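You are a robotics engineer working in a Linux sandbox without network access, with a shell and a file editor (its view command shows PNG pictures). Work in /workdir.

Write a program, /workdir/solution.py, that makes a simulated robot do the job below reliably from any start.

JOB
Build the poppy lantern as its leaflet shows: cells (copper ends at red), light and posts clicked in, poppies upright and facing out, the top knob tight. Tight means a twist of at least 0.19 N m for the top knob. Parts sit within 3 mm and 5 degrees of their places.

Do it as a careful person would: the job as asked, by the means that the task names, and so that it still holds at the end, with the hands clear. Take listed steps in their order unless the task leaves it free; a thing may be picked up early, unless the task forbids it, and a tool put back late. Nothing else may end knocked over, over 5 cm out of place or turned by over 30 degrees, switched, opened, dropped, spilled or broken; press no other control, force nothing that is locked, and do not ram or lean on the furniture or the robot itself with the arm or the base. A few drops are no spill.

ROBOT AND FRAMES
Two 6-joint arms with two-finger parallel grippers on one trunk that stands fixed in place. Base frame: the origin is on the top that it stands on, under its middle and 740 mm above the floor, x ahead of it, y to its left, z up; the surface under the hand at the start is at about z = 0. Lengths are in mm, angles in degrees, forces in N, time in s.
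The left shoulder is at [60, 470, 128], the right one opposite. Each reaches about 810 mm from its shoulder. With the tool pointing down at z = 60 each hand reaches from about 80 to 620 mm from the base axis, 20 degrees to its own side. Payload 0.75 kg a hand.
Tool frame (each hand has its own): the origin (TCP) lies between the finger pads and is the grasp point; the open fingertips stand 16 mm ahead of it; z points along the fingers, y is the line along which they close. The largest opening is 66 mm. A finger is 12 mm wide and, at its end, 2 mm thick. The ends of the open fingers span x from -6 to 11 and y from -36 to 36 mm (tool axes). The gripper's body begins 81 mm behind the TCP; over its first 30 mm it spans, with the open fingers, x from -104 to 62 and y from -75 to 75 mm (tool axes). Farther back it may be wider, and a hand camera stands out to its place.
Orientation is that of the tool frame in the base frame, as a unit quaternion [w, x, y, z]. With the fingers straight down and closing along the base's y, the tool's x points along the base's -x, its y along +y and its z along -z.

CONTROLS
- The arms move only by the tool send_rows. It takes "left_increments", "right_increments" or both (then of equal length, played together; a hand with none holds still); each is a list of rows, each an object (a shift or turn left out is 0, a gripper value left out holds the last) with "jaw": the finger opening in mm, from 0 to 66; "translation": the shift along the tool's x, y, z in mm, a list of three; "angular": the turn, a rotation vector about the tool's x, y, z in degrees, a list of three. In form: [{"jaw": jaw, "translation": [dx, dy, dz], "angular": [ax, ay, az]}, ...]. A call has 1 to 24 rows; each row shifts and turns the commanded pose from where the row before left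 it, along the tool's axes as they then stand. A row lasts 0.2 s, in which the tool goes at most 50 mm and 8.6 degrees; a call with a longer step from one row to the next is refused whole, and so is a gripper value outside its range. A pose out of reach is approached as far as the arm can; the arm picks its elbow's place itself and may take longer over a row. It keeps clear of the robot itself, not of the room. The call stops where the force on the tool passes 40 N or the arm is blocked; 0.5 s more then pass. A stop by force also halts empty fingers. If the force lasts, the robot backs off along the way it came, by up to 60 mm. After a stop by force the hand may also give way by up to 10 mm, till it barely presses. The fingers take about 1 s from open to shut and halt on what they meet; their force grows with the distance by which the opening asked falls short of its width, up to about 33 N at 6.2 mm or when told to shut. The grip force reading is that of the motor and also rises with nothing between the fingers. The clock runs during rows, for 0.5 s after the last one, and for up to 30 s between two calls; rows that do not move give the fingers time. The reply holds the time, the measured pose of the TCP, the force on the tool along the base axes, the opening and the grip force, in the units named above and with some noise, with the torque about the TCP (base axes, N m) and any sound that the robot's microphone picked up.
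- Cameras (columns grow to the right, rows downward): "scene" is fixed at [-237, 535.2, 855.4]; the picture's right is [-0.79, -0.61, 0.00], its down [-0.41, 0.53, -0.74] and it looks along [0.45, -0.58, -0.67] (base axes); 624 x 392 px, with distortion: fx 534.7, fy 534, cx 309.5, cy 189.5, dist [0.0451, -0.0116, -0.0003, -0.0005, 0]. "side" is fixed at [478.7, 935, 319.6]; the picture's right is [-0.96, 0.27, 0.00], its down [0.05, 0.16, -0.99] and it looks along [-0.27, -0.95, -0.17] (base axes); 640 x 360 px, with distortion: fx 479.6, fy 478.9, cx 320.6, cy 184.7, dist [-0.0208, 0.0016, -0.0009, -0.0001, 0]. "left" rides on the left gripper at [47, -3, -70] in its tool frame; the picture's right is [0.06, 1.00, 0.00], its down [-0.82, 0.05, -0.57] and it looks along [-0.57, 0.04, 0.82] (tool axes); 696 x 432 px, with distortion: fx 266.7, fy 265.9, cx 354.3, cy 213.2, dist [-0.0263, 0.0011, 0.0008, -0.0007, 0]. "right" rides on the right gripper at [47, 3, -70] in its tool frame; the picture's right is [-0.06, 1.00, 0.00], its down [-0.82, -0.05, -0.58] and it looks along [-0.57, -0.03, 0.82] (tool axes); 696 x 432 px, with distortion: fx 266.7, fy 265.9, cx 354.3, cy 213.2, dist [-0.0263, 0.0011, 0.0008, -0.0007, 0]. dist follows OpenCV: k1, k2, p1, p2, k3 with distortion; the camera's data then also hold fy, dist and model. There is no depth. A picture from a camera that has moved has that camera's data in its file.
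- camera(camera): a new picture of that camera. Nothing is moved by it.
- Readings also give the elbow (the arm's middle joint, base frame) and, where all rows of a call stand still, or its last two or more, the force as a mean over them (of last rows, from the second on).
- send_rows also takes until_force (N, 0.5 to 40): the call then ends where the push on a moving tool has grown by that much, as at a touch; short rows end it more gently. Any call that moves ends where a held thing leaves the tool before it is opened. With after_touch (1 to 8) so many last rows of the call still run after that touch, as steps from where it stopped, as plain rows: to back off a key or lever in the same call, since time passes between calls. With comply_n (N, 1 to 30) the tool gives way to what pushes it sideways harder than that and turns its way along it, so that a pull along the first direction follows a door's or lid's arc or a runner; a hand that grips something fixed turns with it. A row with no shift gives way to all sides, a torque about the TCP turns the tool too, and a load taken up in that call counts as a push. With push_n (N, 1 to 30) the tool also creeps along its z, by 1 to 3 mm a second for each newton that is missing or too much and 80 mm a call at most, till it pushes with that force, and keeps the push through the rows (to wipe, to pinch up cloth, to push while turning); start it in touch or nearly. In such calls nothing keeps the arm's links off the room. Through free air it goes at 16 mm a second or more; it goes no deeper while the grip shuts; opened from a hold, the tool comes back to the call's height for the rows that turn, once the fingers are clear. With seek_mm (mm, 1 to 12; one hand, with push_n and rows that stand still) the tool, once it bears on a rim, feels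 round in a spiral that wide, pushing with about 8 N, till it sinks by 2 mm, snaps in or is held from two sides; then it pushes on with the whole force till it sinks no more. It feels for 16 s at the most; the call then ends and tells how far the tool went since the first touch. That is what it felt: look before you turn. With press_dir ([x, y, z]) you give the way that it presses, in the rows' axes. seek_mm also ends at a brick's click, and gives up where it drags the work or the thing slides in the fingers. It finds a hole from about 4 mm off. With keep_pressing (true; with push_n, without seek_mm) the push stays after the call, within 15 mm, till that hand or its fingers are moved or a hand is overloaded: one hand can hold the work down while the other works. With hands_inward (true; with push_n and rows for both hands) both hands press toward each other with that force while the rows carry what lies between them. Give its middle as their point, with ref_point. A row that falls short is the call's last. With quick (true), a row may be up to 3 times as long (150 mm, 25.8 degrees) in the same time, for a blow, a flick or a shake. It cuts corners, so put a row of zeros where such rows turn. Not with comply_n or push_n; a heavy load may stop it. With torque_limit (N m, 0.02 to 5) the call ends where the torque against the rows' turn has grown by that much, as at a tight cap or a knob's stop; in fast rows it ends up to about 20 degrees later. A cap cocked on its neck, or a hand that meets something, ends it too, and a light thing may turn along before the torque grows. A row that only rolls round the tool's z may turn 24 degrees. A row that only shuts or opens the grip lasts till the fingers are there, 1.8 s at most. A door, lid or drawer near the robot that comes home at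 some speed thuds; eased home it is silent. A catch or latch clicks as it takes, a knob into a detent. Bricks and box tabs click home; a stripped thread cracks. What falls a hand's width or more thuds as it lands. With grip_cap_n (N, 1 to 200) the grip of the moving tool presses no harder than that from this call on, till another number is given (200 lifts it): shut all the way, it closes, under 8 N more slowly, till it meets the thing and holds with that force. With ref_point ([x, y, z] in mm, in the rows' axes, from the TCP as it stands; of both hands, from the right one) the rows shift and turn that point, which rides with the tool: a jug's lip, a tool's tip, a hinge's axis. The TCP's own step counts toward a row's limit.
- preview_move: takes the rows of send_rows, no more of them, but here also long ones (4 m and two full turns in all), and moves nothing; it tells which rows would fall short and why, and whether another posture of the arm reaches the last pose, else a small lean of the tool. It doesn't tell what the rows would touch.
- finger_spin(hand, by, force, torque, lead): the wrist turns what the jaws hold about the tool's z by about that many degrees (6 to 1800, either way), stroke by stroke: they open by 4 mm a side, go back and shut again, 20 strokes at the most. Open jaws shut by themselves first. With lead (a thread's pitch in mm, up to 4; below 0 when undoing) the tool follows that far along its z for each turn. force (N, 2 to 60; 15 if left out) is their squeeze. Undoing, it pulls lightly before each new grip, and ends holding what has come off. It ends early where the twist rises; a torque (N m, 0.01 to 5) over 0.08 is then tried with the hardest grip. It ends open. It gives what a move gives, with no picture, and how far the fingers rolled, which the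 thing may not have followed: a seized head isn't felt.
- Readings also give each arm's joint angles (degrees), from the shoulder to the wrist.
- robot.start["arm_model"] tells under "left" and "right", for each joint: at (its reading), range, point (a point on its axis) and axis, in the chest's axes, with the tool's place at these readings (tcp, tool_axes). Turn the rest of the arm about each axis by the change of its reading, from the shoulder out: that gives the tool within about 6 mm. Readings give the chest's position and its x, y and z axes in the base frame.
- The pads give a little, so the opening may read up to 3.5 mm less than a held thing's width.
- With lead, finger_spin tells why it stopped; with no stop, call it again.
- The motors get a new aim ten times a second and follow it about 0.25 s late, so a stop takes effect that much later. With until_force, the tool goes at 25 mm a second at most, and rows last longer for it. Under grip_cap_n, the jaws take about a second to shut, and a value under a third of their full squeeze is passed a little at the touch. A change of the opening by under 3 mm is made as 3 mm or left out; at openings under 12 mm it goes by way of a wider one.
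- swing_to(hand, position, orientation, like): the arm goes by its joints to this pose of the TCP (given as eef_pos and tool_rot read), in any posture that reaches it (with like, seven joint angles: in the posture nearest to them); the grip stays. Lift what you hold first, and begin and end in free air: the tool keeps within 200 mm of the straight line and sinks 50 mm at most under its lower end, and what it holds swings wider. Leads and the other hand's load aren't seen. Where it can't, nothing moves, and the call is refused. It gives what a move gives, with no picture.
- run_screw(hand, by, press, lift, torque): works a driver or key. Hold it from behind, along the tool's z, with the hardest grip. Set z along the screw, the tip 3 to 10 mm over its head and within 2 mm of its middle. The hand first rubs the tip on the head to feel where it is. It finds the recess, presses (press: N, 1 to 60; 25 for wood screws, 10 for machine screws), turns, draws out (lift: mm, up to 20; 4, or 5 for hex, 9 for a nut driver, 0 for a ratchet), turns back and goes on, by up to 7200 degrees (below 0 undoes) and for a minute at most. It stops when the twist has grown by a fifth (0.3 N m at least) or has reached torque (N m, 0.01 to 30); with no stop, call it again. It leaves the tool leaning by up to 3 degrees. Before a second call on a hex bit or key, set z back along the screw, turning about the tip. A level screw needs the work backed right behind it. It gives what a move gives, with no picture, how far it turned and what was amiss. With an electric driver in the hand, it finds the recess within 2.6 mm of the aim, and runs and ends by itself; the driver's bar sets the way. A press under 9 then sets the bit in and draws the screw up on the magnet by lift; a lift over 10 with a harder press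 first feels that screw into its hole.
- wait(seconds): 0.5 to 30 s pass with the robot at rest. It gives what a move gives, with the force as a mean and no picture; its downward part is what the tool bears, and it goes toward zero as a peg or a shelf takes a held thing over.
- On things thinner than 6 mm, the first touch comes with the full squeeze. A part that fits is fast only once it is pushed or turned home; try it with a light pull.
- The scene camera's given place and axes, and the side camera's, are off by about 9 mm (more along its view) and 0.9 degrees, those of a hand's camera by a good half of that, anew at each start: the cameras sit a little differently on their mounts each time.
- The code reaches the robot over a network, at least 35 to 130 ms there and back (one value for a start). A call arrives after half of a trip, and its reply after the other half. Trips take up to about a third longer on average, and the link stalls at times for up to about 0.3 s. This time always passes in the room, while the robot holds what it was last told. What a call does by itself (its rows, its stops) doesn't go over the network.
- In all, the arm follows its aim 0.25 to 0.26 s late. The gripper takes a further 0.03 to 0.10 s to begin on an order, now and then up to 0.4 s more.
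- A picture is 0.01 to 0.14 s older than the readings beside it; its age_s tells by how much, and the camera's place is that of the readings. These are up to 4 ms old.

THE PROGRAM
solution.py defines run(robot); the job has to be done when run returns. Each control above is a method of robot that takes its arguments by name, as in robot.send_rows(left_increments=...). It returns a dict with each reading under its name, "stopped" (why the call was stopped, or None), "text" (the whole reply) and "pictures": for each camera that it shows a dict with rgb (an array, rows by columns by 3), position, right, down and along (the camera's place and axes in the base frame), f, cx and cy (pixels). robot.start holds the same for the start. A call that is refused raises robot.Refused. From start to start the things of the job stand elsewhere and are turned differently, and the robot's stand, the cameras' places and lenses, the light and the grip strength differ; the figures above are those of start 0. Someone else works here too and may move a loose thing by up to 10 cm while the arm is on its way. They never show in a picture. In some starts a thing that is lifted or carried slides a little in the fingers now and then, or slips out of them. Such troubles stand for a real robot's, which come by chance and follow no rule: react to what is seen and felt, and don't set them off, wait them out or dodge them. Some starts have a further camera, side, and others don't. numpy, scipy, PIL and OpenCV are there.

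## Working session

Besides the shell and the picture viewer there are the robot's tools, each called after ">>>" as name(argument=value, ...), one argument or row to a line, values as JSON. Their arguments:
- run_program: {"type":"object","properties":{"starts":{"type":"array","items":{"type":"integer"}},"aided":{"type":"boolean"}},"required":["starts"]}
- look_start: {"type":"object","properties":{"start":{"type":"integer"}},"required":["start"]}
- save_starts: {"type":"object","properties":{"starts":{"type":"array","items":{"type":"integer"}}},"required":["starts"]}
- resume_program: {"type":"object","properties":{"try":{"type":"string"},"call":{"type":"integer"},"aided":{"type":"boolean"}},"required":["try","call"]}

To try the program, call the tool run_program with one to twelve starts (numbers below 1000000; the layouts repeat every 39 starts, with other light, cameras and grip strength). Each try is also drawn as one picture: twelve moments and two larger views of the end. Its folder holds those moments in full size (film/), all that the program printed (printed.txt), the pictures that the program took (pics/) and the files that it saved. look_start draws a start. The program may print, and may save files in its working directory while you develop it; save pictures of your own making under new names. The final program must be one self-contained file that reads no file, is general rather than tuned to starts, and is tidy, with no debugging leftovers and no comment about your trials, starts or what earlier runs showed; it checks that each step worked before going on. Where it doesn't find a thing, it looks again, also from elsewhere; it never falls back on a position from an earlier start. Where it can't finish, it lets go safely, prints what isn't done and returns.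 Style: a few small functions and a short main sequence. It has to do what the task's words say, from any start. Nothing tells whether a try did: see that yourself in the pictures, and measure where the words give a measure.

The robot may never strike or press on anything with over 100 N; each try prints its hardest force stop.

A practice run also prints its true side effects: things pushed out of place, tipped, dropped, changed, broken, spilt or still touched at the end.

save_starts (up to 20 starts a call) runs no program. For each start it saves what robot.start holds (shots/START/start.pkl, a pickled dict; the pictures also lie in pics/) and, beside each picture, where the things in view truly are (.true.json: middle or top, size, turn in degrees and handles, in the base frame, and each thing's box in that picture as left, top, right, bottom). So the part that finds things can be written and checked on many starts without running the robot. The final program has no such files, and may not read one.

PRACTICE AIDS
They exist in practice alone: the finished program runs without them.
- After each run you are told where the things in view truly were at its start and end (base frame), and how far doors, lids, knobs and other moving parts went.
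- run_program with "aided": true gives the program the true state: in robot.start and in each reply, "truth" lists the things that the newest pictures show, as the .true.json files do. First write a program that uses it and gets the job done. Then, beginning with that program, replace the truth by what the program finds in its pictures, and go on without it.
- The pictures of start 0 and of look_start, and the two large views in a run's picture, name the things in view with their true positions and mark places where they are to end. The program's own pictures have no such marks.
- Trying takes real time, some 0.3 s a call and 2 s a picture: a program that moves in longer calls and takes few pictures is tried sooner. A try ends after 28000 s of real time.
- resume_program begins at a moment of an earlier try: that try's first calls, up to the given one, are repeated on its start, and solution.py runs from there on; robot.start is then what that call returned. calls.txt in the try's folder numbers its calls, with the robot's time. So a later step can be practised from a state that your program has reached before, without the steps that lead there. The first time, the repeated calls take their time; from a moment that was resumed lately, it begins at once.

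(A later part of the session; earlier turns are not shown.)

>>> run_program(
  starts=[10,25,32,37,31,35,16,17],
  aided=true,
)

```text
start 10: the program ran to its end; ended at 1910 s after 914 calls; force stops 0; side effects: none; picture: runs/036_start10/film.png
truly, at the start (base frame, mm): lantern base middle [237.0, -47.0, 21.0], turned 42.0 degrees; poppy pane middle [266.0, 160.0, 52.0], turned -114.0 degrees; poppy pane middle [299.0, 145.0, 52.0], turned -114.0 degrees; poppy pane middle [336.0, 129.0, 52.0], turned -114.0 degrees; poppy pane middle [369.0, 114.0, 52.0], turned -114.0 degrees; top frame middle [435.0, -261.0, 24.0], turned -101.0 degrees; lantern roof middle [414.0, -29.0, 19.0], turned -78.0 degrees; lantern cell middle [239.0, -190.0, 17.0], turned -90.0 degrees; lantern cell middle [282.0, -190.0, 17.0], turned -90.0 degrees; light stick middle [184.0, -375.0, 10.0], turned -68.0 degrees; grooved post middle [330.0, -166.0, 65.0], turned -90.0 degrees; grooved post middle [330.0, -205.0, 65.0], turned -90.0 degrees; grooved post middle [330.0, -244.0, 65.0], turned -90.0 degrees; grooved post middle [330.0, -283.0, 65.0], turned -90.0 degrees; top knob middle [435.0, 106.0, 15.0], turned -47.0 degrees; panel rack middle [318.0, 137.0, 10.0], turned -114.0 degrees
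truly, at the end (base frame, mm): lantern base middle [236.0, -48.0, 21.0], turned 41.0 degrees; poppy pane middle [201.0, -79.0, 74.0], turned -49.0 degrees; poppy pane middle [271.0, -18.0, 74.0], turned 131.0 degrees; poppy pane middle [206.0, -14.0, 74.0], turned -139.0 degrees; poppy pane middle [266.0, -82.0, 74.0], turned 41.0 degrees; top frame middle [236.0, -48.0, 146.0], turned -50.0 degrees; lantern roof middle [236.0, -47.0, 145.0], turned -50.0 degrees; lantern cell middle [219.0, -29.0, 37.0], turned 40.0 degrees; lantern cell middle [253.0, -68.0, 37.0], turned 41.0 degrees; light stick middle [236.0, -48.0, 52.0], turned 132.0 degrees; grooved post middle [171.0, -44.0, 73.0], turned -140.0 degrees; grooved post middle [240.0, 17.0, 73.0], turned -49.0 degrees; grooved post middle [231.0, -113.0, 73.0], turned -140.0 degrees; grooved post middle [301.0, -53.0, 73.0], turned -50.0 degrees; top knob middle [236.0, -48.0, 178.0], turned -111.0 degrees; motor driver middle [326.0, 385.0, 22.0], turned -90.0 degrees

start 25: the program ran to its end; ended at 1732 s after 841 calls; force stops 0; side effects: none; picture: runs/036_start25/film.png
truly, at the start (base frame, mm): lantern base middle [185.0, -42.0, 21.0], turned 91.0 degrees; poppy pane middle [172.0, 157.0, 52.0], turned -123.0 degrees; poppy pane middle [202.0, 137.0, 52.0], turned -123.0 degrees; poppy pane middle [236.0, 115.0, 52.0], turned -123.0 degrees; poppy pane middle [267.0, 95.0, 52.0], turned -123.0 degrees; top frame middle [401.0, -238.0, 24.0], turned -92.0 degrees; lantern roof middle [350.0, -65.0, 19.0], turned -90.0 degrees; lantern cell middle [133.0, -186.0, 7.0], turned -68.0 degrees; lantern cell middle [258.0, -194.0, 17.0], turned -94.0 degrees; light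 stick middle [234.0, -309.0, 14.0], turned -128.0 degrees; grooved post middle [307.0, -174.0, 65.0], turned -94.0 degrees; grooved post middle [304.0, -213.0, 65.0], turned -94.0 degrees; grooved post middle [302.0, -251.0, 65.0], turned -94.0 degrees; grooved post middle [299.0, -290.0, 65.0], turned -94.0 degrees; top knob middle [350.0, 52.0, 15.0], turned -63.0 degrees; panel rack middle [219.0, 126.0, 10.0], turned -123.0 degrees
truly, at the end (base frame, mm): lantern base middle [184.0, -45.0, 21.0], turned 91.0 degrees; poppy pane middle [139.0, -46.0, 74.0], turned -89.0 degrees; poppy pane middle [231.0, -44.0, 74.0], turned 91.0 degrees; poppy pane middle [183.0, 1.0, 74.0], turned -179.0 degrees; poppy pane middle [186.0, -91.0, 74.0], turned 1.0 degrees; top frame middle [184.0, -45.0, 146.0], turned -90.0 degrees; lantern roof middle [184.0, -45.0, 145.0], turned -90.0 degrees; lantern cell middle [210.0, -45.0, 37.0], turned 92.0 degrees; light stick middle [184.0, -45.0, 52.0], turned 91.0 degrees; grooved post middle [229.0, 2.0, 73.0], turned -89.0 degrees; grooved post middle [231.0, -90.0, 73.0], turned -89.0 degrees; grooved post middle [139.0, -92.0, 73.0], turned -89.0 degrees; grooved post middle [137.0, 0.0, 73.0], turned 1.0 degrees; top knob middle [184.0, -45.0, 178.0], turned -60.0 degrees; motor driver middle [276.0, 425.0, 22.0], turned -90.0 degrees; motor driver middle [276.0, 345.0, 22.0], turned -90.0 degrees

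start 32: the program ran to its end; ended at 1885 s after 927 calls; force stops 0; side effects: none; picture: runs/036_start32/film.png
truly, at the start (base frame, mm): lantern base middle [255.0, -83.0, 21.0], turned -74.0 degrees; poppy pane middle [219.0, 75.0, 52.0], turned -87.0 degrees; poppy pane middle [255.0, 77.0, 52.0], turned -87.0 degrees; poppy pane middle [295.0, 80.0, 52.0], turned -87.0 degrees; poppy pane middle [331.0, 82.0, 52.0], turned -87.0 degrees; top frame middle [421.0, -322.0, 24.0], turned 161.0 degrees; lantern roof middle [425.0, -65.0, 19.0], turned -85.0 degrees; lantern cell middle [94.0, -145.0, 7.0], turned -138.0 degrees; lantern cell middle [192.0, -239.0, 17.0], turned -89.0 degrees; light stick middle [146.0, -350.0, 16.0], turned -177.0 degrees; grooved post middle [239.0, -215.0, 65.0], turned -89.0 degrees; grooved post middle [240.0, -254.0, 65.0], turned -89.0 degrees; grooved post middle [241.0, -293.0, 65.0], turned -89.0 degrees; grooved post middle [242.0, -332.0, 65.0], turned -89.0 degrees; top knob middle [403.0, 53.0, 15.0], turned 78.0 degrees; spacer sleeve middle [410.0, 456.0, 26.0], turned 90.0 degrees
truly, at the end (base frame, mm): lantern base middle [254.0, -82.0, 21.0], turned -74.0 degrees; poppy pane middle [242.0, -37.0, 74.0], turned -164.0 degrees; poppy pane middle [298.0, -69.0, 74.0], turned 106.0 degrees; poppy pane middle [267.0, -126.0, 74.0], turned 16.0 degrees; poppy pane middle [210.0, -94.0, 74.0], turned -74.0 degrees; top frame middle [254.0, -82.0, 146.0], turned -165.0 degrees; lantern roof middle [254.0, -81.0, 145.0], turned -76.0 degrees; lantern cell middle [279.0, -75.0, 37.0], turned -75.0 degrees; lantern cell middle [229.0, -89.0, 37.0], turned -74.0 degrees; light stick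 middle [254.0, -82.0, 52.0], turned 15.0 degrees; grooved post middle [311.0, -114.0, 73.0], turned -165.0 degrees; grooved post middle [286.0, -25.0, 73.0], turned -74.0 degrees; grooved post middle [222.0, -139.0, 73.0], turned -74.0 degrees; grooved post middle [198.0, -50.0, 73.0], turned -74.0 degrees; top knob middle [254.0, -82.0, 178.0], turned 90.0 degrees; motor driver middle [326.0, 415.0, 22.0], turned -90.0 degrees

start 37: the program ran to its end; ended at 1443 s after 746 calls; force stops 0; side effects: none; picture: runs/036_start37/film.png
truly, at the start (base frame, mm): lantern base middle [187.0, -80.0, 21.0], turned -163.0 degrees; poppy pane middle [270.0, 71.0, 52.0], turned -69.0 degrees; poppy pane middle [303.0, 84.0, 52.0], turned -69.0 degrees; poppy pane middle [341.0, 99.0, 52.0], turned -69.0 degrees; poppy pane middle [375.0, 112.0, 52.0], turned -69.0 degrees; top frame middle [467.0, -369.0, 24.0], turned 15.0 degrees; lantern roof middle [406.0, -111.0, 19.0], turned -119.0 degrees; lantern cell middle [78.0, -105.0, 7.0], turned -107.0 degrees; lantern cell middle [170.0, -276.0, 7.0], turned 94.0 degrees; light stick middle [103.0, -246.0, 10.0], turned -101.0 degrees; grooved post middle [333.0, -253.0, 65.0], turned -99.0 degrees; grooved post middle [327.0, -291.0, 65.0], turned -99.0 degrees; grooved post middle [320.0, -329.0, 65.0], turned -99.0 degrees; grooved post middle [314.0, -368.0, 65.0], turned -99.0 degrees; top knob middle [475.0, 49.0, 15.0], turned 144.0 degrees; spacer sleeve middle [410.0, 456.0, 26.0], turned 90.0 degrees
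truly, at the end (base frame, mm): lantern base middle [188.0, -79.0, 21.0], turned -163.0 degrees; poppy pane middle [144.0, -92.0, 74.0], turned -73.0 degrees; poppy pane middle [200.0, -123.0, 74.0], turned 17.0 degrees; poppy pane middle [175.0, -34.0, 74.0], turned -163.0 degrees; poppy pane middle [232.0, -66.0, 74.0], turned 107.0 degrees; top frame middle [187.0, -79.0, 146.0], turned 106.0 degrees; lantern roof middle [187.0, -78.0, 145.0], turned -74.0 degrees; lantern cell middle [180.0, -54.0, 38.0], turned -163.0 degrees; light stick middle [188.0, -79.0, 52.0], turned 107.0 degrees; grooved post middle [245.0, -110.0, 73.0], turned -73.0 degrees; grooved post middle [218.0, -22.0, 73.0], turned -73.0 degrees; grooved post middle [157.0, -136.0, 73.0], turned 17.0 degrees; grooved post middle [130.0, -48.0, 73.0], turned 17.0 degrees; top knob middle [187.0, -79.0, 178.0], turned 94.0 degrees; motor driver middle [326.0, 415.0, 22.0], turned -90.0 degrees; motor driver middle [326.0, 375.0, 22.0], turned -90.0 degrees

start 31: the program ran to its end; ended at 1747 s after 844 calls; force stops 0; side effects: none; picture: runs/036_start31/film.png
truly, at the start (base frame, mm): lantern base middle [261.0, -60.0, 21.0], turned -92.0 degrees; poppy pane middle [260.0, 101.0, 52.0], turned -74.0 degrees; poppy pane middle [294.0, 111.0, 52.0], turned -74.0 degrees; poppy pane middle [334.0, 122.0, 52.0], turned -74.0 degrees; poppy pane middle [368.0, 132.0, 52.0], turned -74.0 degrees; top frame middle [450.0, -270.0, 24.0], turned -90.0 degrees; lantern roof middle [425.0, -125.0, 19.0], turned -101.0 degrees; lantern cell middle [104.0, -155.0, 7.0], turned 3.0 degrees; lantern cell middle [349.0, -198.0, 7.0], turned -54.0 degrees; light stick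 middle [210.0, -348.0, 14.0], turned 148.0 degrees; grooved post middle [352.0, -280.0, 65.0], turned -104.0 degrees; grooved post middle [343.0, -318.0, 65.0], turned -104.0 degrees; grooved post middle [333.0, -356.0, 65.0], turned -104.0 degrees; grooved post middle [324.0, -394.0, 65.0], turned -104.0 degrees; top knob middle [409.0, 6.0, 15.0], turned -153.0 degrees; panel rack middle [314.0, 117.0, 10.0], turned -74.0 degrees
truly, at the end (base frame, mm): lantern base middle [260.0, -57.0, 21.0], turned -93.0 degrees; poppy pane middle [258.0, -102.0, 74.0], turned -3.0 degrees; poppy pane middle [214.0, -55.0, 74.0], turned -93.0 degrees; poppy pane middle [306.0, -59.0, 74.0], turned 87.0 degrees; poppy pane middle [262.0, -11.0, 74.0], turned 177.0 degrees; top frame middle [260.0, -57.0, 146.0], turned -93.0 degrees; lantern roof middle [259.0, -56.0, 145.0], turned -94.0 degrees; lantern cell middle [234.0, -56.0, 37.0], turned -92.0 degrees; lantern cell middle [286.0, -58.0, 37.0], turned -93.0 degrees; grooved post middle [308.0, -13.0, 73.0], turned -92.0 degrees; grooved post middle [304.0, -105.0, 73.0], turned -93.0 degrees; grooved post middle [212.0, -101.0, 73.0], turned -93.0 degrees; grooved post middle [216.0, -9.0, 73.0], turned -2.0 degrees; top knob middle [260.0, -57.0, 178.0], turned 116.0 degrees; motor driver middle [326.0, 415.0, 22.0], turned -90.0 degrees; motor driver middle [326.0, 375.0, 22.0], turned -90.0 degrees

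start 35: the program ran to its end; ended at 1872 s after 951 calls; force stops 0; side effects: none; picture: runs/036_start35/film.png
truly, at the start (base frame, mm): lantern base middle [195.0, -83.0, 21.0], turned 2.0 degrees; poppy pane middle [295.0, 47.0, 52.0], turned -56.0 degrees; poppy pane middle [325.0, 67.0, 52.0], turned -56.0 degrees; poppy pane middle [359.0, 90.0, 52.0], turned -56.0 degrees; poppy pane middle [389.0, 110.0, 52.0], turned -56.0 degrees; top frame middle [449.0, -292.0, 24.0], turned -88.0 degrees; lantern roof middle [426.0, -124.0, 19.0], turned -104.0 degrees; lantern cell middle [185.0, -202.0, 13.0], turned 35.0 degrees; lantern cell middle [244.0, -225.0, 17.0], turned -85.0 degrees; light stick middle [235.0, -384.0, 10.0], turned 170.0 degrees; grooved post middle [290.0, -197.0, 65.0], turned -85.0 degrees; grooved post middle [293.0, -236.0, 65.0], turned -85.0 degrees; grooved post middle [297.0, -275.0, 65.0], turned -85.0 degrees; grooved post middle [300.0, -314.0, 65.0], turned -85.0 degrees; top knob middle [464.0, 2.0, 15.0], turned 71.0 degrees; spacer sleeve middle [410.0, 456.0, 26.0], turned 90.0 degrees
truly, at the end (base frame, mm): lantern base middle [196.0, -84.0, 21.0], turned 1.0 degrees; poppy pane middle [195.0, -38.0, 74.0], turned -179.0 degrees; poppy pane middle [241.0, -83.0, 74.0], turned 91.0 degrees; poppy pane middle [196.0, -130.0, 74.0], turned 1.0 degrees; poppy pane middle [150.0, -85.0, 74.0], turned -89.0 degrees; top frame middle [195.0, -84.0, 146.0], turned 0.0 degrees; lantern roof middle [195.0, -84.0, 145.0], turned -90.0 degrees; lantern cell middle [195.0, -58.0, 37.0], turned 1.0 degrees; lantern cell middle [196.0, -110.0, 37.0], turned 1.0 degrees; light stick middle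 [195.0, -84.0, 52.0], turned -179.0 degrees; grooved post middle [242.0, -130.0, 73.0], turned -89.0 degrees; grooved post middle [241.0, -38.0, 73.0], turned -89.0 degrees; grooved post middle [150.0, -131.0, 73.0], turned -89.0 degrees; grooved post middle [149.0, -39.0, 73.0], turned 1.0 degrees; top knob middle [195.0, -84.0, 178.0], turned 75.0 degrees; motor driver middle [326.0, 415.0, 22.0], turned -90.0 degrees

start 16: the program ran to its end; ended at 1484 s after 761 calls; force stops 0; side effects: none; picture: runs/036_start16/film.png
truly, at the start (base frame, mm): lantern base middle [222.0, -64.0, 21.0], turned -84.0 degrees; poppy pane middle [194.0, 96.0, 52.0], turned -70.0 degrees; poppy pane middle [228.0, 109.0, 52.0], turned -70.0 degrees; poppy pane middle [266.0, 123.0, 52.0], turned -70.0 degrees; poppy pane middle [300.0, 135.0, 52.0], turned -70.0 degrees; top frame middle [398.0, -280.0, 24.0], turned -84.0 degrees; lantern roof middle [372.0, -133.0, 19.0], turned -87.0 degrees; lantern cell middle [19.0, -191.0, 7.0], turned 24.0 degrees; lantern cell middle [263.0, -214.0, 11.0], turned -91.0 degrees; light stick middle [302.0, -450.0, 10.0], turned -146.0 degrees; grooved post middle [293.0, -241.0, 65.0], turned -89.0 degrees; grooved post middle [293.0, -280.0, 65.0], turned -89.0 degrees; grooved post middle [294.0, -319.0, 65.0], turned -89.0 degrees; grooved post middle [294.0, -358.0, 65.0], turned -89.0 degrees; top knob middle [402.0, 65.0, 15.0], turned -132.0 degrees; spacer sleeve middle [360.0, 456.0, 26.0], turned 90.0 degrees
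truly, at the end (base frame, mm): lantern base middle [222.0, -62.0, 21.0], turned -85.0 degrees; poppy pane middle [226.0, -107.0, 74.0], turned 5.0 degrees; poppy pane middle [177.0, -67.0, 74.0], turned -85.0 degrees; poppy pane middle [218.0, -16.0, 74.0], turned -175.0 degrees; poppy pane middle [268.0, -58.0, 74.0], turned 95.0 degrees; top frame middle [222.0, -62.0, 146.0], turned -85.0 degrees; lantern roof middle [222.0, -62.0, 145.0], turned -86.0 degrees; lantern cell middle [196.0, -64.0, 37.0], turned -84.0 degrees; light stick middle [222.0, -62.0, 52.0], turned -174.0 degrees; grooved post middle [272.0, -104.0, 73.0], turned 5.0 degrees; grooved post middle [264.0, -12.0, 73.0], turned -85.0 degrees; grooved post middle [180.0, -112.0, 73.0], turned -85.0 degrees; grooved post middle [172.0, -20.0, 73.0], turned -85.0 degrees; top knob middle [222.0, -62.0, 178.0], turned -146.0 degrees; motor driver middle [276.0, 415.0, 22.0], turned -90.0 degrees; motor driver middle [276.0, 375.0, 22.0], turned -90.0 degrees

start 17: the program ran to its end; ended at 1571 s after 803 calls; force stops 0; side effects: none; picture: runs/036_start17/film.png
truly, at the start (base frame, mm): lantern base middle [186.0, -28.0, 21.0], turned 104.0 degrees; poppy pane middle [179.0, 136.0, 52.0], turned -101.0 degrees; poppy pane middle [214.0, 129.0, 52.0], turned -101.0 degrees; poppy pane middle [254.0, 121.0, 52.0], turned -101.0 degrees; poppy pane middle [290.0, 115.0, 52.0], turned -101.0 degrees; top frame middle [357.0, -230.0, 24.0], turned -92.0 degrees; lantern roof middle [354.0, -49.0, 19.0], turned -99.0 degrees; lantern cell middle [173.0, -120.0, 7.0], turned -167.0 degrees; lantern cell middle [192.0, -234.0, 16.0], turned -91.0 degrees; light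 stick middle [25.0, -118.0, 10.0], turned -175.0 degrees; grooved post middle [241.0, -186.0, 65.0], turned -94.0 degrees; grooved post middle [238.0, -224.0, 65.0], turned -94.0 degrees; grooved post middle [236.0, -263.0, 65.0], turned -94.0 degrees; grooved post middle [233.0, -302.0, 65.0], turned -94.0 degrees; top knob middle [345.0, 192.0, 15.0], turned -144.0 degrees; panel rack middle [234.0, 125.0, 10.0], turned -101.0 degrees
truly, at the end (base frame, mm): lantern base middle [186.0, -30.0, 21.0], turned 103.0 degrees; poppy pane middle [142.0, -40.0, 74.0], turned -77.0 degrees; poppy pane middle [197.0, -74.0, 74.0], turned 13.0 degrees; poppy pane middle [176.0, 15.0, 74.0], turned -167.0 degrees; poppy pane middle [232.0, -19.0, 74.0], turned 103.0 degrees; top frame middle [186.0, -30.0, 146.0], turned -77.0 degrees; lantern roof middle [186.0, -29.0, 145.0], turned -78.0 degrees; lantern cell middle [161.0, -35.0, 37.0], turned 103.0 degrees; lantern cell middle [212.0, -24.0, 38.0], turned 103.0 degrees; light stick middle [186.0, -30.0, 52.0], turned 12.0 degrees; grooved post middle [242.0, -64.0, 73.0], turned -77.0 degrees; grooved post middle [221.0, 26.0, 73.0], turned -77.0 degrees; grooved post middle [152.0, -85.0, 73.0], turned -77.0 degrees; grooved post middle [131.0, 5.0, 73.0], turned -77.0 degrees; top knob middle [186.0, -30.0, 178.0], turned -136.0 degrees; motor driver middle [276.0, 385.0, 22.0], turned -90.0 degrees
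```

```bash
cd /workdir && cp -r src src_bak036 && ls runs | tail -20 && wc -l src/* && cat pr.sh && cat build.sh
```

```text
031_start8
032_start12
033_start12
034_start5
035_start10
035_start20
035_start25
035_start30
035_start32
035_start37
035_start7
035_start8
036_start10
036_start16
036_start17
036_start25
036_start31
036_start32
036_start35
036_start37
    79 src/a_math.py
   189 src/b_arm.py
   127 src/c_space.py
   189 src/d_shapes.py
     6 src/e1.txt
   178 src/e_vision.py
   170 src/f_find.py
    61 src/g_calibrate.py
   261 src/h_bench.py
   172 src/i_plan.py
   408 src/j_build.py
    58 src/x1.py
    48 src/x2.py
    54 src/x_dev.py
    65 src/y3.py
     1 src/y4.py
    22 src/y5.py
    14 src/y6.py
    23 src/y7.py
     6 src/y8.py
  2131 total
#!/bin/bash
# pr.sh RUN : one line per pick/place
python - "$@" <<'P'
import sys,re
for r in sys.argv[1:]:
    out='== '+r
    for l in open(f'/workdir/runs/{r}/printed.txt'):
        n=[float(x) for x in re.findall(r'-?\d+\.?\d*',l)]; w=l.split()
        if not w: continue
        if w[0]=='PICK': out+=' |%d %s %s%d'%(n[-1],w[1][:5],w[-7+1][:1] if 0 else ('L' if ' left ' in l else 'R'),n[0])+('' if 'True' in l else '~')
        elif w[0]=='PLACE': out+=' >%d'%n[0]+('' if 'True' in l else '~')
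        elif w[0] in('locate','fine','placed') and n[0]>.62 and max(map(abs,n[2:5]))<2.5 and max(map(abs,n[5:8]))<4: pass
        elif w[0] in('locate','fine','placed','wide','slid?'): out+=' %s%d'%({'locate':w[1][0],'fine':'g','placed':'P','wide':'W','slid?':'S'}[w[0]],100*n[0])+('(%.0f,%.0f)'%(max(map(abs,n[2:5])),max(map(abs,n[5:8]))) if max(map(abs,n[2:5]))>2.5 or max(map(abs,n[5:8]))>4 else '')
        elif w[0]=='along' and n[0]>.5: out+=' A%d'%(100*n[0])
        elif w[0]=='watched': out+=' w%d(%.1f)'%(100*n[0],max(map(abs,n[2:5])))
        elif w[0]=='seek': out+=' seek%.0f'%n[5]
        elif w[0]=='open': out+=' @%.0f'%n[5]
        elif w[0]=='facing': out+=' f%d'%(100*n[0]) if n[0]<.1 else ''
        elif w[0]=='stroke': out+='.'
        elif w[0]=='roll' and n[2]>.3: out+=' M%.2f'%n[2]
        elif w[0]=='CALL' and ('snap' in l or 'click' in l): out+=' *'
        elif w[0]=='CALL' and 'None 46 N' in l: pass
        elif w[0]=='CALL' and ('sank' in l or w[3]=='None' and w[4].startswith('[')): pass
        elif w[0] in('CALL','TRUTH','Setback:','BLOCKED','REPLAN','Giving','The','Traceback','KNOB','Not','Done','CELL') or 'Error' in w[0] or 'Trouble' in w[0]: out+=' <'+l.strip()[:150]+'>'
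    out=re.sub(r' f0|<CELL[^>]*>| [gp][67]\d\([0-7],[0-4]\)|<TRUTH moved lantern cell[^>]*>[^>]*>| [a-zW][56]\d(?= )','',out); print(out[:1800])
P
#!/bin/bash
# build.sh y3  => dev build with that main
cd /workdir; cat src/[a-w]_*.py src/x_dev.py src/$1.py > solution.py; python -c "import solution"
```

```bash
cd /workdir && cat src/j_build.py
```

```text
# ---------------------------------------------------------------- handling

TIGHT = .36  # the wrist's reading, friction included, at which the knob's twist is well over 0.19 N m
FAST = CELL, STICK, POST, KNOB  # these hold fast once they are in
SLIDES = [shift(*FINGERTIP) @ shift(x, 0, z) @ turn('y', angle) @ inv(shift(*FINGERTIP))
          for x, z, angle in block((-9, -3, 3, 9), (-10, -4, 2, 8, 14), range(-45, 46, 9))]


def state(arm, ref):  #dev
    r = arm.reply; h = arm.hand  #dev
    return untwist(arm.T @ inv(ref))[3:], arm.T[:3, 3] - ref[:3, 3], 'F', np.array(r[h + '_wrist_force']), 'w', arm.width, r[h + '_gripper_force']  #dev


def holds(arm, kind):
    return arm.width > PARTS[kind].width / 3


def shut(arm, kind):
    arm.jaw(0)
    if not holds(arm, kind) or arm.width > PARTS[kind].width + 2:
        raise Trouble(f'the fingers missed the {kind.name}')


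def righted(thing):
    """The pose of a thing once it no longer leans in its seat."""
    if not thing.seat or not thing.seat.carrier:
        return thing.T
    return thing.T @ twist(np.r_[0, 0, 0, np.degrees(np.cross(UP, thing.seat.T[:3, 2] @ thing.T[:3, :3]))])


def leeway(thing):
    """The ways in which a thing may have shifted between the flat pads, as twists in its own frame."""
    pads = inv(thing.grip) @ shift(*FINGERTIP)
    slides = [untwist(pads @ twist(v) @ inv(pads)) for v in np.diag([2, .2, 2, .3, 2.5, .3])]
    return np.array(slides + [(0, 0, 0, 0, 0, PARTS[thing.kind].spin)])


def fit_grip(thing, views, blockers):
    """The fit of a held thing, which may have slid far in the fingers; the hand's own picture is the last."""
    kind, tool, ways = thing.kind, views[-1].tool, leeway(thing)
    guesses = [tool @ thing.grip @ turn('z', spin) for spin in ((-16, -8, 0, 8, 16) if PARTS[kind].spin else (0,))]
    fit = best_fit(kind, guesses, ways, views, blockers, shaken=1 + 3 // len(guesses), slack=.15)
    log('  grip', fit.score, fit.seen, untwist(inv(tool @ thing.grip) @ fit.T))  #dev
    if fit.score < .6 or len(views) > 1:
        wide = wide_fit(kind, [tool @ slide @ thing.grip for slide in SLIDES], 1.3 * ways, views, blockers, 10, slack=.15)
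        if wide.merit > 1.1 * fit.merit: log('  slid?', wide.score, wide.seen, untwist(inv(tool @ thing.grip) @ wide.T))  #dev
        fit = wide if wide.merit > 1.1 * fit.merit else fit
    return Fit(kind, fit.T, np.full(6, .6), views, blockers, (2.5, 2.5), .15)


def hook_cell(arm, T, copper):
    """Dips the cell's blue end in and draws it to its contact, so that the copper end clears its own.

    copper is the level direction of the copper end; returns the tool pose to go down to.
    """
    arm.plumb(shift(*copper) @ T, 10)
    along = 1
    for _ in range(3):
        gap = (arm.T - T)[:3, 3] @ copper + 1
        if gap > 0:
            along -= min(3, gap + .7)
            arm.plumb(shift(*along * copper) @ T, 10)
        log('  hook', gap, along, *state(arm, T))  #dev
    return shift(*along * copper) @ T


def lower(arm, T, start, clicks=False):
    """Goes down step by step from that height over the tool pose T, till the load clicks or is borne."""
    z, arm.clicked = start, False
    while not arm.clicked and arm.height(T) > (-4 if clicks else -9) and arm.height(T) - z < 20:
        z -= 10 if 15 < z < start - 17 else 3
        arm.plumb(T, z)
        log('  z', z, *state(arm, T))  #dev
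        height = arm.height(T)
        if arm.support > (27 if clicks and height < 7.5 else 17 if 8 < height < start - 17 else 11):
            break


def push_home(arm, T, start, press):
    """Lowers the load into its seat, which the tool pose T stands for; tells whether it got there."""
    clicks = press == CLICK
    lower(arm, T, start, clicks)
    for _ in range(2):
        if press and not arm.clicked and arm.height(T) > (-4 if clicks else 3.5):
            if not arm.adrift:
                arm.plumb(T, arm.height(T) - 1.5)
            sank = arm.feel(press)
            log('  seek', *state(arm, T), sank)  #dev
            if not sank and not clicks:
                return False
    if not arm.adrift:
        arm.plumb(T, arm.height(T) - 1)
    return arm.clicked if clicks else -9 < arm.height(T) < 3.5


def twist_tight(arm):
    """Turns the held knob down its stud, stroke by stroke, till it is tight."""
    for _ in range(16):
        while arm.q[5] < 128:
            arm.roll(22 if arm.torque < .13 else 4)
            if arm.torque > .1: log('  roll', arm.q[5], arm.goal[5] - arm.q[5], arm.torque, arm.width, arm.support)  #dev
            if arm.torque >= TIGHT:
                arm.roll(-2)
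                return
        arm.jaw(PARTS[KNOB].opening)
        arm.roll(-270)
        shut(arm, KNOB)
        log('  stroke', arm.T[:3, 3], arm.width, arm.support)  #dev
    raise Trouble('the knob does not get tight')


class Builder(Bench):
    """Takes parts to their seats."""
    last, tight = None, False

    def see(self, thing, views, scale=1.):
        if not self.locate(thing, views, scale):
            keep('lost', views, [thing])  #dev
            if thing.kind in COUNTS:
                self.things.remove(thing)
            raise Trouble(f'the {thing.kind.name} is not where it was')

    def approach(self, arm, thing, G, opening):
        """Brings the fingers over a thing; returns the tool's pose for the grasp G, or None if it lies otherwise."""
        part, before = PARTS[thing.kind], thing.T
        G = inv(topside(thing)) @ G
        arm.jaw(opening)
        self.go(arm, shift(z=HOVER) @ thing.T @ topside(thing) @ G, HOVER)
        views = [arm.look()]
        if thing.seat and thing.seat.carrier:
            self.locate(thing.seat.carrier, views)
        self.see(thing, views)
        if thing.kind in (CELL, PANE, STICK): log('  facing', facing(thing, views, self.besides(thing)))  #dev
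        thing.orient(facing(thing, views, self.besides(thing)))
        if apart(before, thing.T, 12, 25 if thing.kind is STICK else 15):
            return None
        arm.settle(shift(z=part.dip) @ thing.T @ topside(thing) @ G, FINGERTIP, .8)
        self.see(thing, views + [arm.look()], .5)
        keep('pick', views + [arm.view], [thing])  #dev
        return thing.T @ topside(thing) @ G

    def pick(self, arm, thing, G):
        T = self.approach(arm, thing, G, PARTS[thing.kind].opening)
        if T is not None:
            arm.plumb(T, 0, 5)
            log('  down', *state(arm, T))  #dev
            shut(arm, thing.kind)
            log('  shut', *state(arm, T))  #dev
            self.things.remove(thing)
            centred = T @ twist(untwist(inv(T) @ arm.T) * (1, 0, 1, 0, 1, 0))
            arm.load, thing.grip = thing, inv(centred) @ thing.T
            self.lift(arm, righted(thing) @ inv(thing.T) @ T)

    def lift(self, arm, T):
        """Draws the load straight out of its seat, and puts it back if the carrier hangs on."""
        thing, seat, before = arm.load, arm.load.seat or Seat(None, arm.load.T), righted(arm.load)
        thing.seat = None
        if seat.carrier:
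            arm.plumb(T, 0)
            log('  right', *state(arm, T))  #dev
        arm.rise(T, seat.depth + 30)
        log('  up', *state(arm, shift(z=seat.depth + 30) @ T))  #dev
        views = [arm.look()]
        self.check_grip(arm, views)
        if seat.carrier and self.came_along(seat.carrier, before, arm.T @ inv(T) @ before, views):
            lower(arm, T, seat.depth + 30)
            self.release(arm, T, seat)
            raise Trouble(f'the {seat.on.name} hung on to the {thing.kind.name}')

    def came_along(self, carrier, before, after, views):
        """Whether a carrier went with a thing from one pose to another; if not, corrects its place."""
        shape, hanging = self.shape(carrier), [after @ tilt @ inv(before) for tilt in turns('y', range(-6, 7, 3))]
        along = best_fit(shape, [move @ carrier.T for move in hanging], (3, 3, 3, 1, 2, 2), views, shaken=1)
        log('  along', along.score, along.seen)  #dev
        if along.score > max(.56, Fit(shape, carrier.T, FAR, views, self.blockers(carrier)).score):
            return True
        self.locate(carrier, views)
        return False

    def check_grip(self, arm, views):
        """Finds how the load sits in the hand, whose own picture is the last; tells whether it was seen."""
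        thing = arm.load
        if not holds(arm, thing.kind):
            raise Trouble(f'the {thing.kind.name} has slipped out')
        fit = fit_grip(thing, views, self.blockers(thing))
        log('  fine', fit.score, fit.seen, untwist(inv(views[-1].tool @ thing.grip) @ fit.T))  #dev
        thing.T = views[-1].tool @ thing.grip
        if fit.score > .55:
            thing.T, thing.grip = fit.T, inv(views[-1].tool) @ fit.T
            if thing.kind in (CELL, PANE, STICK): log('  facing', facing(thing, views, self.blockers(thing)))  #dev
            thing.orient(facing(thing, views, self.blockers(thing)))
        keep('grip', views, [Thing(thing.kind, fit.T)])  #dev
        return fit.score > .55

    def watch(self, arm, seat):
        """The other arm's picture of the load and its seat, from where it tells most, if that arm gets near enough."""
        other, load = self.other(arm), arm.load
        subjects = [(load.kind, arm.T @ load.grip, leeway(load), self.blockers(load, other)),
                    (self.shape(seat.carrier), seat.carrier.T, FLAT, self.blockers(seat.carrier, other))]

        def worth(T, q):
            of_load, of_carrier = (other.view.moved(T).worth(*subject) for subject in subjects)
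            return 2 * of_load + of_carrier - travel(q, other.q) / 100

        point = apply(seat.T, (0, 0, seat.depth + 24))
        choice = self.viewpoints(other, point, 50, (190, 330), (40, 80), (10, 35), seat.depth + 30)
        for T, _ in sorted(choice, key=lambda c: -worth(*c))[:4]:
            if self.reach(other, T):
                return [other.peek()]
        return []

    def sight(self, arm, seat):
        """Measures the seat's carrier and the load in the same pictures; tells whether the load was seen."""
        carrier, thing = seat.carrier, arm.load
        views = self.watch(arm, seat) + [arm.look()]
        keep('sight', views, [carrier, *self.riders(carrier)])  #dev
        self.see(carrier, views)
        shape, blockers = self.shape(carrier), self.blockers(carrier)
        anchored = [view.anchor(shape, carrier.T, blockers) for view in views]
        if anchored[-1] or len(views) == 1:
            return self.check_grip(arm, views)
        # The load hides the carrier from its own hand's camera; only the other one shows both.
        seen = self.check_grip(arm, views[-1:])
        fit = best_fit(thing.kind, [thing.T], (2, 2, 2, .6, .6, .6), views[:1], self.blockers(thing), shaken=8, slack=.3)
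        log('  watched', fit.score, fit.seen, untwist(inv(thing.T) @ fit.T))  #dev
        thing.T = fit.T if fit.score > .55 else thing.T
        return seen and fit.score > .55

    def over_roof(self, arm):
        """How high the tool stands over the roof, by the hand's own picture."""
        roof, = self.of_kind(ROOF)
        fit = best_fit(ROOF, [shift(z=z) @ roof.T for z in (0, 3, 6)], (2, 2, 2, 1, 1, 1), [arm.look()], shaken=2, slack=.01)
        log('  roof', fit.score, fit.seen, untwist(inv(roof.T) @ fit.T), arm.height(fit.T))  #dev
        keep('roof', [arm.view], [Thing(ROOF, fit.T)])  #dev
        return arm.height(fit.T)

    def caught(self, arm, T):
        """Tells by a light pull whether the held knob has caught its thread: then the roof comes along."""
        low, before = arm.height(T), self.over_roof(arm)
        for z in np.arange(low, low + 16, 2):
            arm.plumb(T, z)
            log('  pull', z, *state(arm, T))  #dev
            if arm.height(T) > low + 3:
                break
        if self.over_roof(arm) - before > (arm.height(T) - low) / 2:
            return False
        lower(arm, T, z)
        return True

    def insert(self, arm, seat, twin):
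        """Tries to put the load into a seat on a carrier; returns the tool's pose there, or None."""
        thing, planned = arm.load, seat.T @ twin @ inv(arm.load.grip)
        seen = self.sight(arm, seat)
        grip = inv(arm.T) @ thing.T  # with the arm's present error in it
        T = shift(*self.rng.uniform(-.8, .8, 2) * (len(thing.misses) > 1)) @ seat.T @ twin @ inv(grip)
        if not seen and len(thing.misses) < 3 or apart(planned, T, 12, 6):
            log('REPLAN')  #dev
            return None
        start, copper = seat.depth + 2.5, seat.T[:3, 0] * (1, 1, 0) * (thing.kind is CELL)
        arm.settle(shift(*copper + start * UP) @ T, apply(grip, (0, 0, thing.kind.bottom)), .4)
        if thing.kind is CELL:
            T, start = hook_cell(arm, T, copper), 10
        seated = push_home(arm, T, start, PARTS[thing.kind].press * (seat.on is BASE))
        if self.caught(arm, T) if thing.kind is KNOB else seated:
            return T
        log('BLOCKED')  #dev
        keep('blocked', [self.other(arm).look(), arm.look()], [Thing(thing.kind, arm.T @ thing.grip), seat.carrier])  #dev
        arm.rise(T, seat.depth + 25)
        return None

    def set_down(self, arm, seat, twin):
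        T = seat.T @ twin @ inv(arm.load.grip)
        arm.settle(shift(z=seat.depth) @ T, FINGERTIP, 2)
        lower(arm, T, seat.depth)
        return T

    def let_go(self, arm, T, width):
        arm.jaw(width)
        log('  open', *state(arm, T))  #dev
        arm.rise(T @ turn('z', arm.q[5] - inverse(arm.hand, T)[5]), HOVER)

    def release(self, arm, T, seat):
        thing, arm.load = arm.load, None
        thing.grip, thing.T, thing.seat, thing.misses = None, seat.T, seat, []
        thing.hops, thing.front = thing.hops + 1, 0 if thing.kind is STICK else thing.front  # the stick may roll
        self.things.append(thing)
        self.let_go(arm, T, PARTS[thing.kind].opening)

    def place(self, arm, seat, twin):
        """Tries to put the load into a seat; tells whether it has let go of it there."""
        thing = arm.load
        thing.misses.append(seat.T[:3, 3])
        self.go(arm, shift(z=seat.depth + 25) @ seat.T @ twin @ inv(thing.grip), seat.depth + 30)
        T = (self.insert if seat.carrier else self.set_down)(arm, seat, twin)
        if T is not None:
            thing.home = seat.on is BASE and thing.kind in FAST
            self.release(arm, T, seat)
        return T is not None

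    def sits(self, arm, thing):
        """Tells by new pictures whether a part that has no click lies right in its seat."""
        views = [self.other(arm).look(), arm.look()]
        self.locate(thing.seat.carrier, views)
        if not self.locate(thing, views):
            self.see(thing, self.circle(arm, thing.middle + (thing.kind.half[2] + 5) * UP, 3))
        log('  placed', 1, 1, untwist(inv(thing.seat.T) @ thing.T))  #dev
        keep('placed', views, [thing, *self.of_kind(BASE)])  #dev
        return not apart(thing.seat.T, thing.T, 3.5, 4)

    def advance(self, kind):
        """Moves one part of a kind on: into the lantern, or to a place where it can be grasped better."""
        held = [arm.load for arm in self.arms if arm.load]
        loose = sorted((t for t in self.of_kind(kind) if not t.home), key=lambda t: norm(t.middle - SHOULDER['right']))
        if not held + loose:
            raise Trouble(f'a {kind.name} was not found')
        self.last = thing = min(held + loose, key=lambda t: t is not self.last and t not in held)
        seats = self.empty_seats(kind, (BASE,), thing)
        arm, G, seat, twin = Planner(self, thing).plan(seats, [t for t in loose if t is not thing and kind is PANE])
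        if not held:
            log('PICK', thing.kind.name, arm.hand, 'lean', np.degrees(np.arccos(-(thing.T @ G)[2, 2])), seat in seats, 'call', self.robot.n)  #dev
            self.pick(arm, thing, G)
        elif log('PLACE lean', np.degrees(np.arccos(-(seat.T @ twin @ inv(thing.grip))[2, 2])), seat in seats, 'call', self.robot.n): pass  #dev
        elif self.place(arm, seat, twin) and seat in seats and kind not in FAST and self.sits(arm, thing):
            thing.home, thing.T = True, seat.T

    def tighten(self):
        """Grasps the knob on its stud along its axis and turns it tight."""
        if self.missing(KNOB):
            return self.advance(KNOB)
        knob, = self.of_kind(KNOB)
        planner = Planner(self, knob)
        options = planner.options(knob.T, 0, [(arm, k) for arm, k in planner.holds if planner.grasps[k][2, 2] < -.99])
        if not options:
            raise Trouble('no grasp takes the knob')
        (arm, k), (_, twin) = min(options.items(), key=lambda option: option[1][0])
        log('PICK', 'tighten', arm.hand, 'lean', 0, True, 'call', self.robot.n)  #dev
        self.retire(self.other(arm))
        T = self.approach(arm, knob, twin @ planner.grasps[k], OPEN)
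        if T is not None:
            arm.settle(T, FINGERTIP, .8)
            shut(arm, KNOB)
            log('  shut', *state(arm, T))  #dev
            twist_tight(arm)
            self.let_go(arm, T, OPEN)
            views = [arm.look()]
            self.see(knob.seat.carrier, views)
            self.see(knob, views)
            log('KNOB', untwist(inv(knob.seat.T) @ knob.T))  #dev
            self.tight = (knob.T - knob.seat.T)[2, 3] < -3

    def back_off(self):
        """Opens the hands that have no load, and lifts both."""
        for arm in self.arms:
            arm.note(self.robot.wait(seconds=1))
            arm.load = arm.load if arm.load and holds(arm, arm.load.kind) else None
            if not arm.load and arm.width < 35:
                arm.jaw(arm.width + 11)
            arm.rise(arm.T, Space(arm, self.things).headroom(hand_balls(arm.width, arm.load)))

    def persist(self, step, done, limit):
        """Repeats a step till it is done; after a setback, first finds out how things stand."""
        unsure, self.setbacks = False, 0
        for _ in range(limit):
            try:
                if unsure:
                    self.back_off()
                    self.survey()
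                    unsure = False
                if done():
                    return
                checkpoint(self)  #dev
                step()
            except (Trouble, ValueError, self.robot.Refused) as trouble:
                print(f'Setback: {trouble}.')
                if isinstance(trouble, ValueError): traceback.print_exc(file=sys.stdout)  #dev
                unsure, self.setbacks = True, self.setbacks + 1
                if self.setbacks > 9:
                    break
        raise Trouble('too many tries have failed')

    def fit_all(self, kind):
        self.persist(lambda: self.advance(kind), lambda: not self.missing(kind), 8 * COUNTS[kind] + 24)

    def put_away(self):
        """Sets down what a hand still holds."""
        for arm in self.arms:
            if arm.load:
                planner = Planner(self, arm.load)
                self.place(arm, *planner.plan(planner.spots(0))[2:])


def run(robot):
    builder = Builder(robot)
    try:
        builder.persist(builder.survey, builder.surveyed, 8)
        for kind in COUNTS:
            builder.fit_all(kind)
        builder.persist(builder.tighten, lambda: builder.tight, 16)
    except (Trouble, robot.Refused) as trouble:
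        print(f'Giving up: {trouble}.')
    try:
        builder.persist(builder.put_away, lambda: not any(arm.load for arm in builder.arms), 6)
        builder.park()
    except (Trouble, robot.Refused) as trouble:
        print(f'The hands may not be clear: {trouble}.')
    undone = [f'{builder.missing(kind)} {kind.name} not fitted' for kind in COUNTS if builder.missing(kind)]
    undone += [] if builder.tight else ['knob not tight']
    print('Not done: ' + ', '.join(undone) + '.' if undone else 'Done: the lantern is built.')
```

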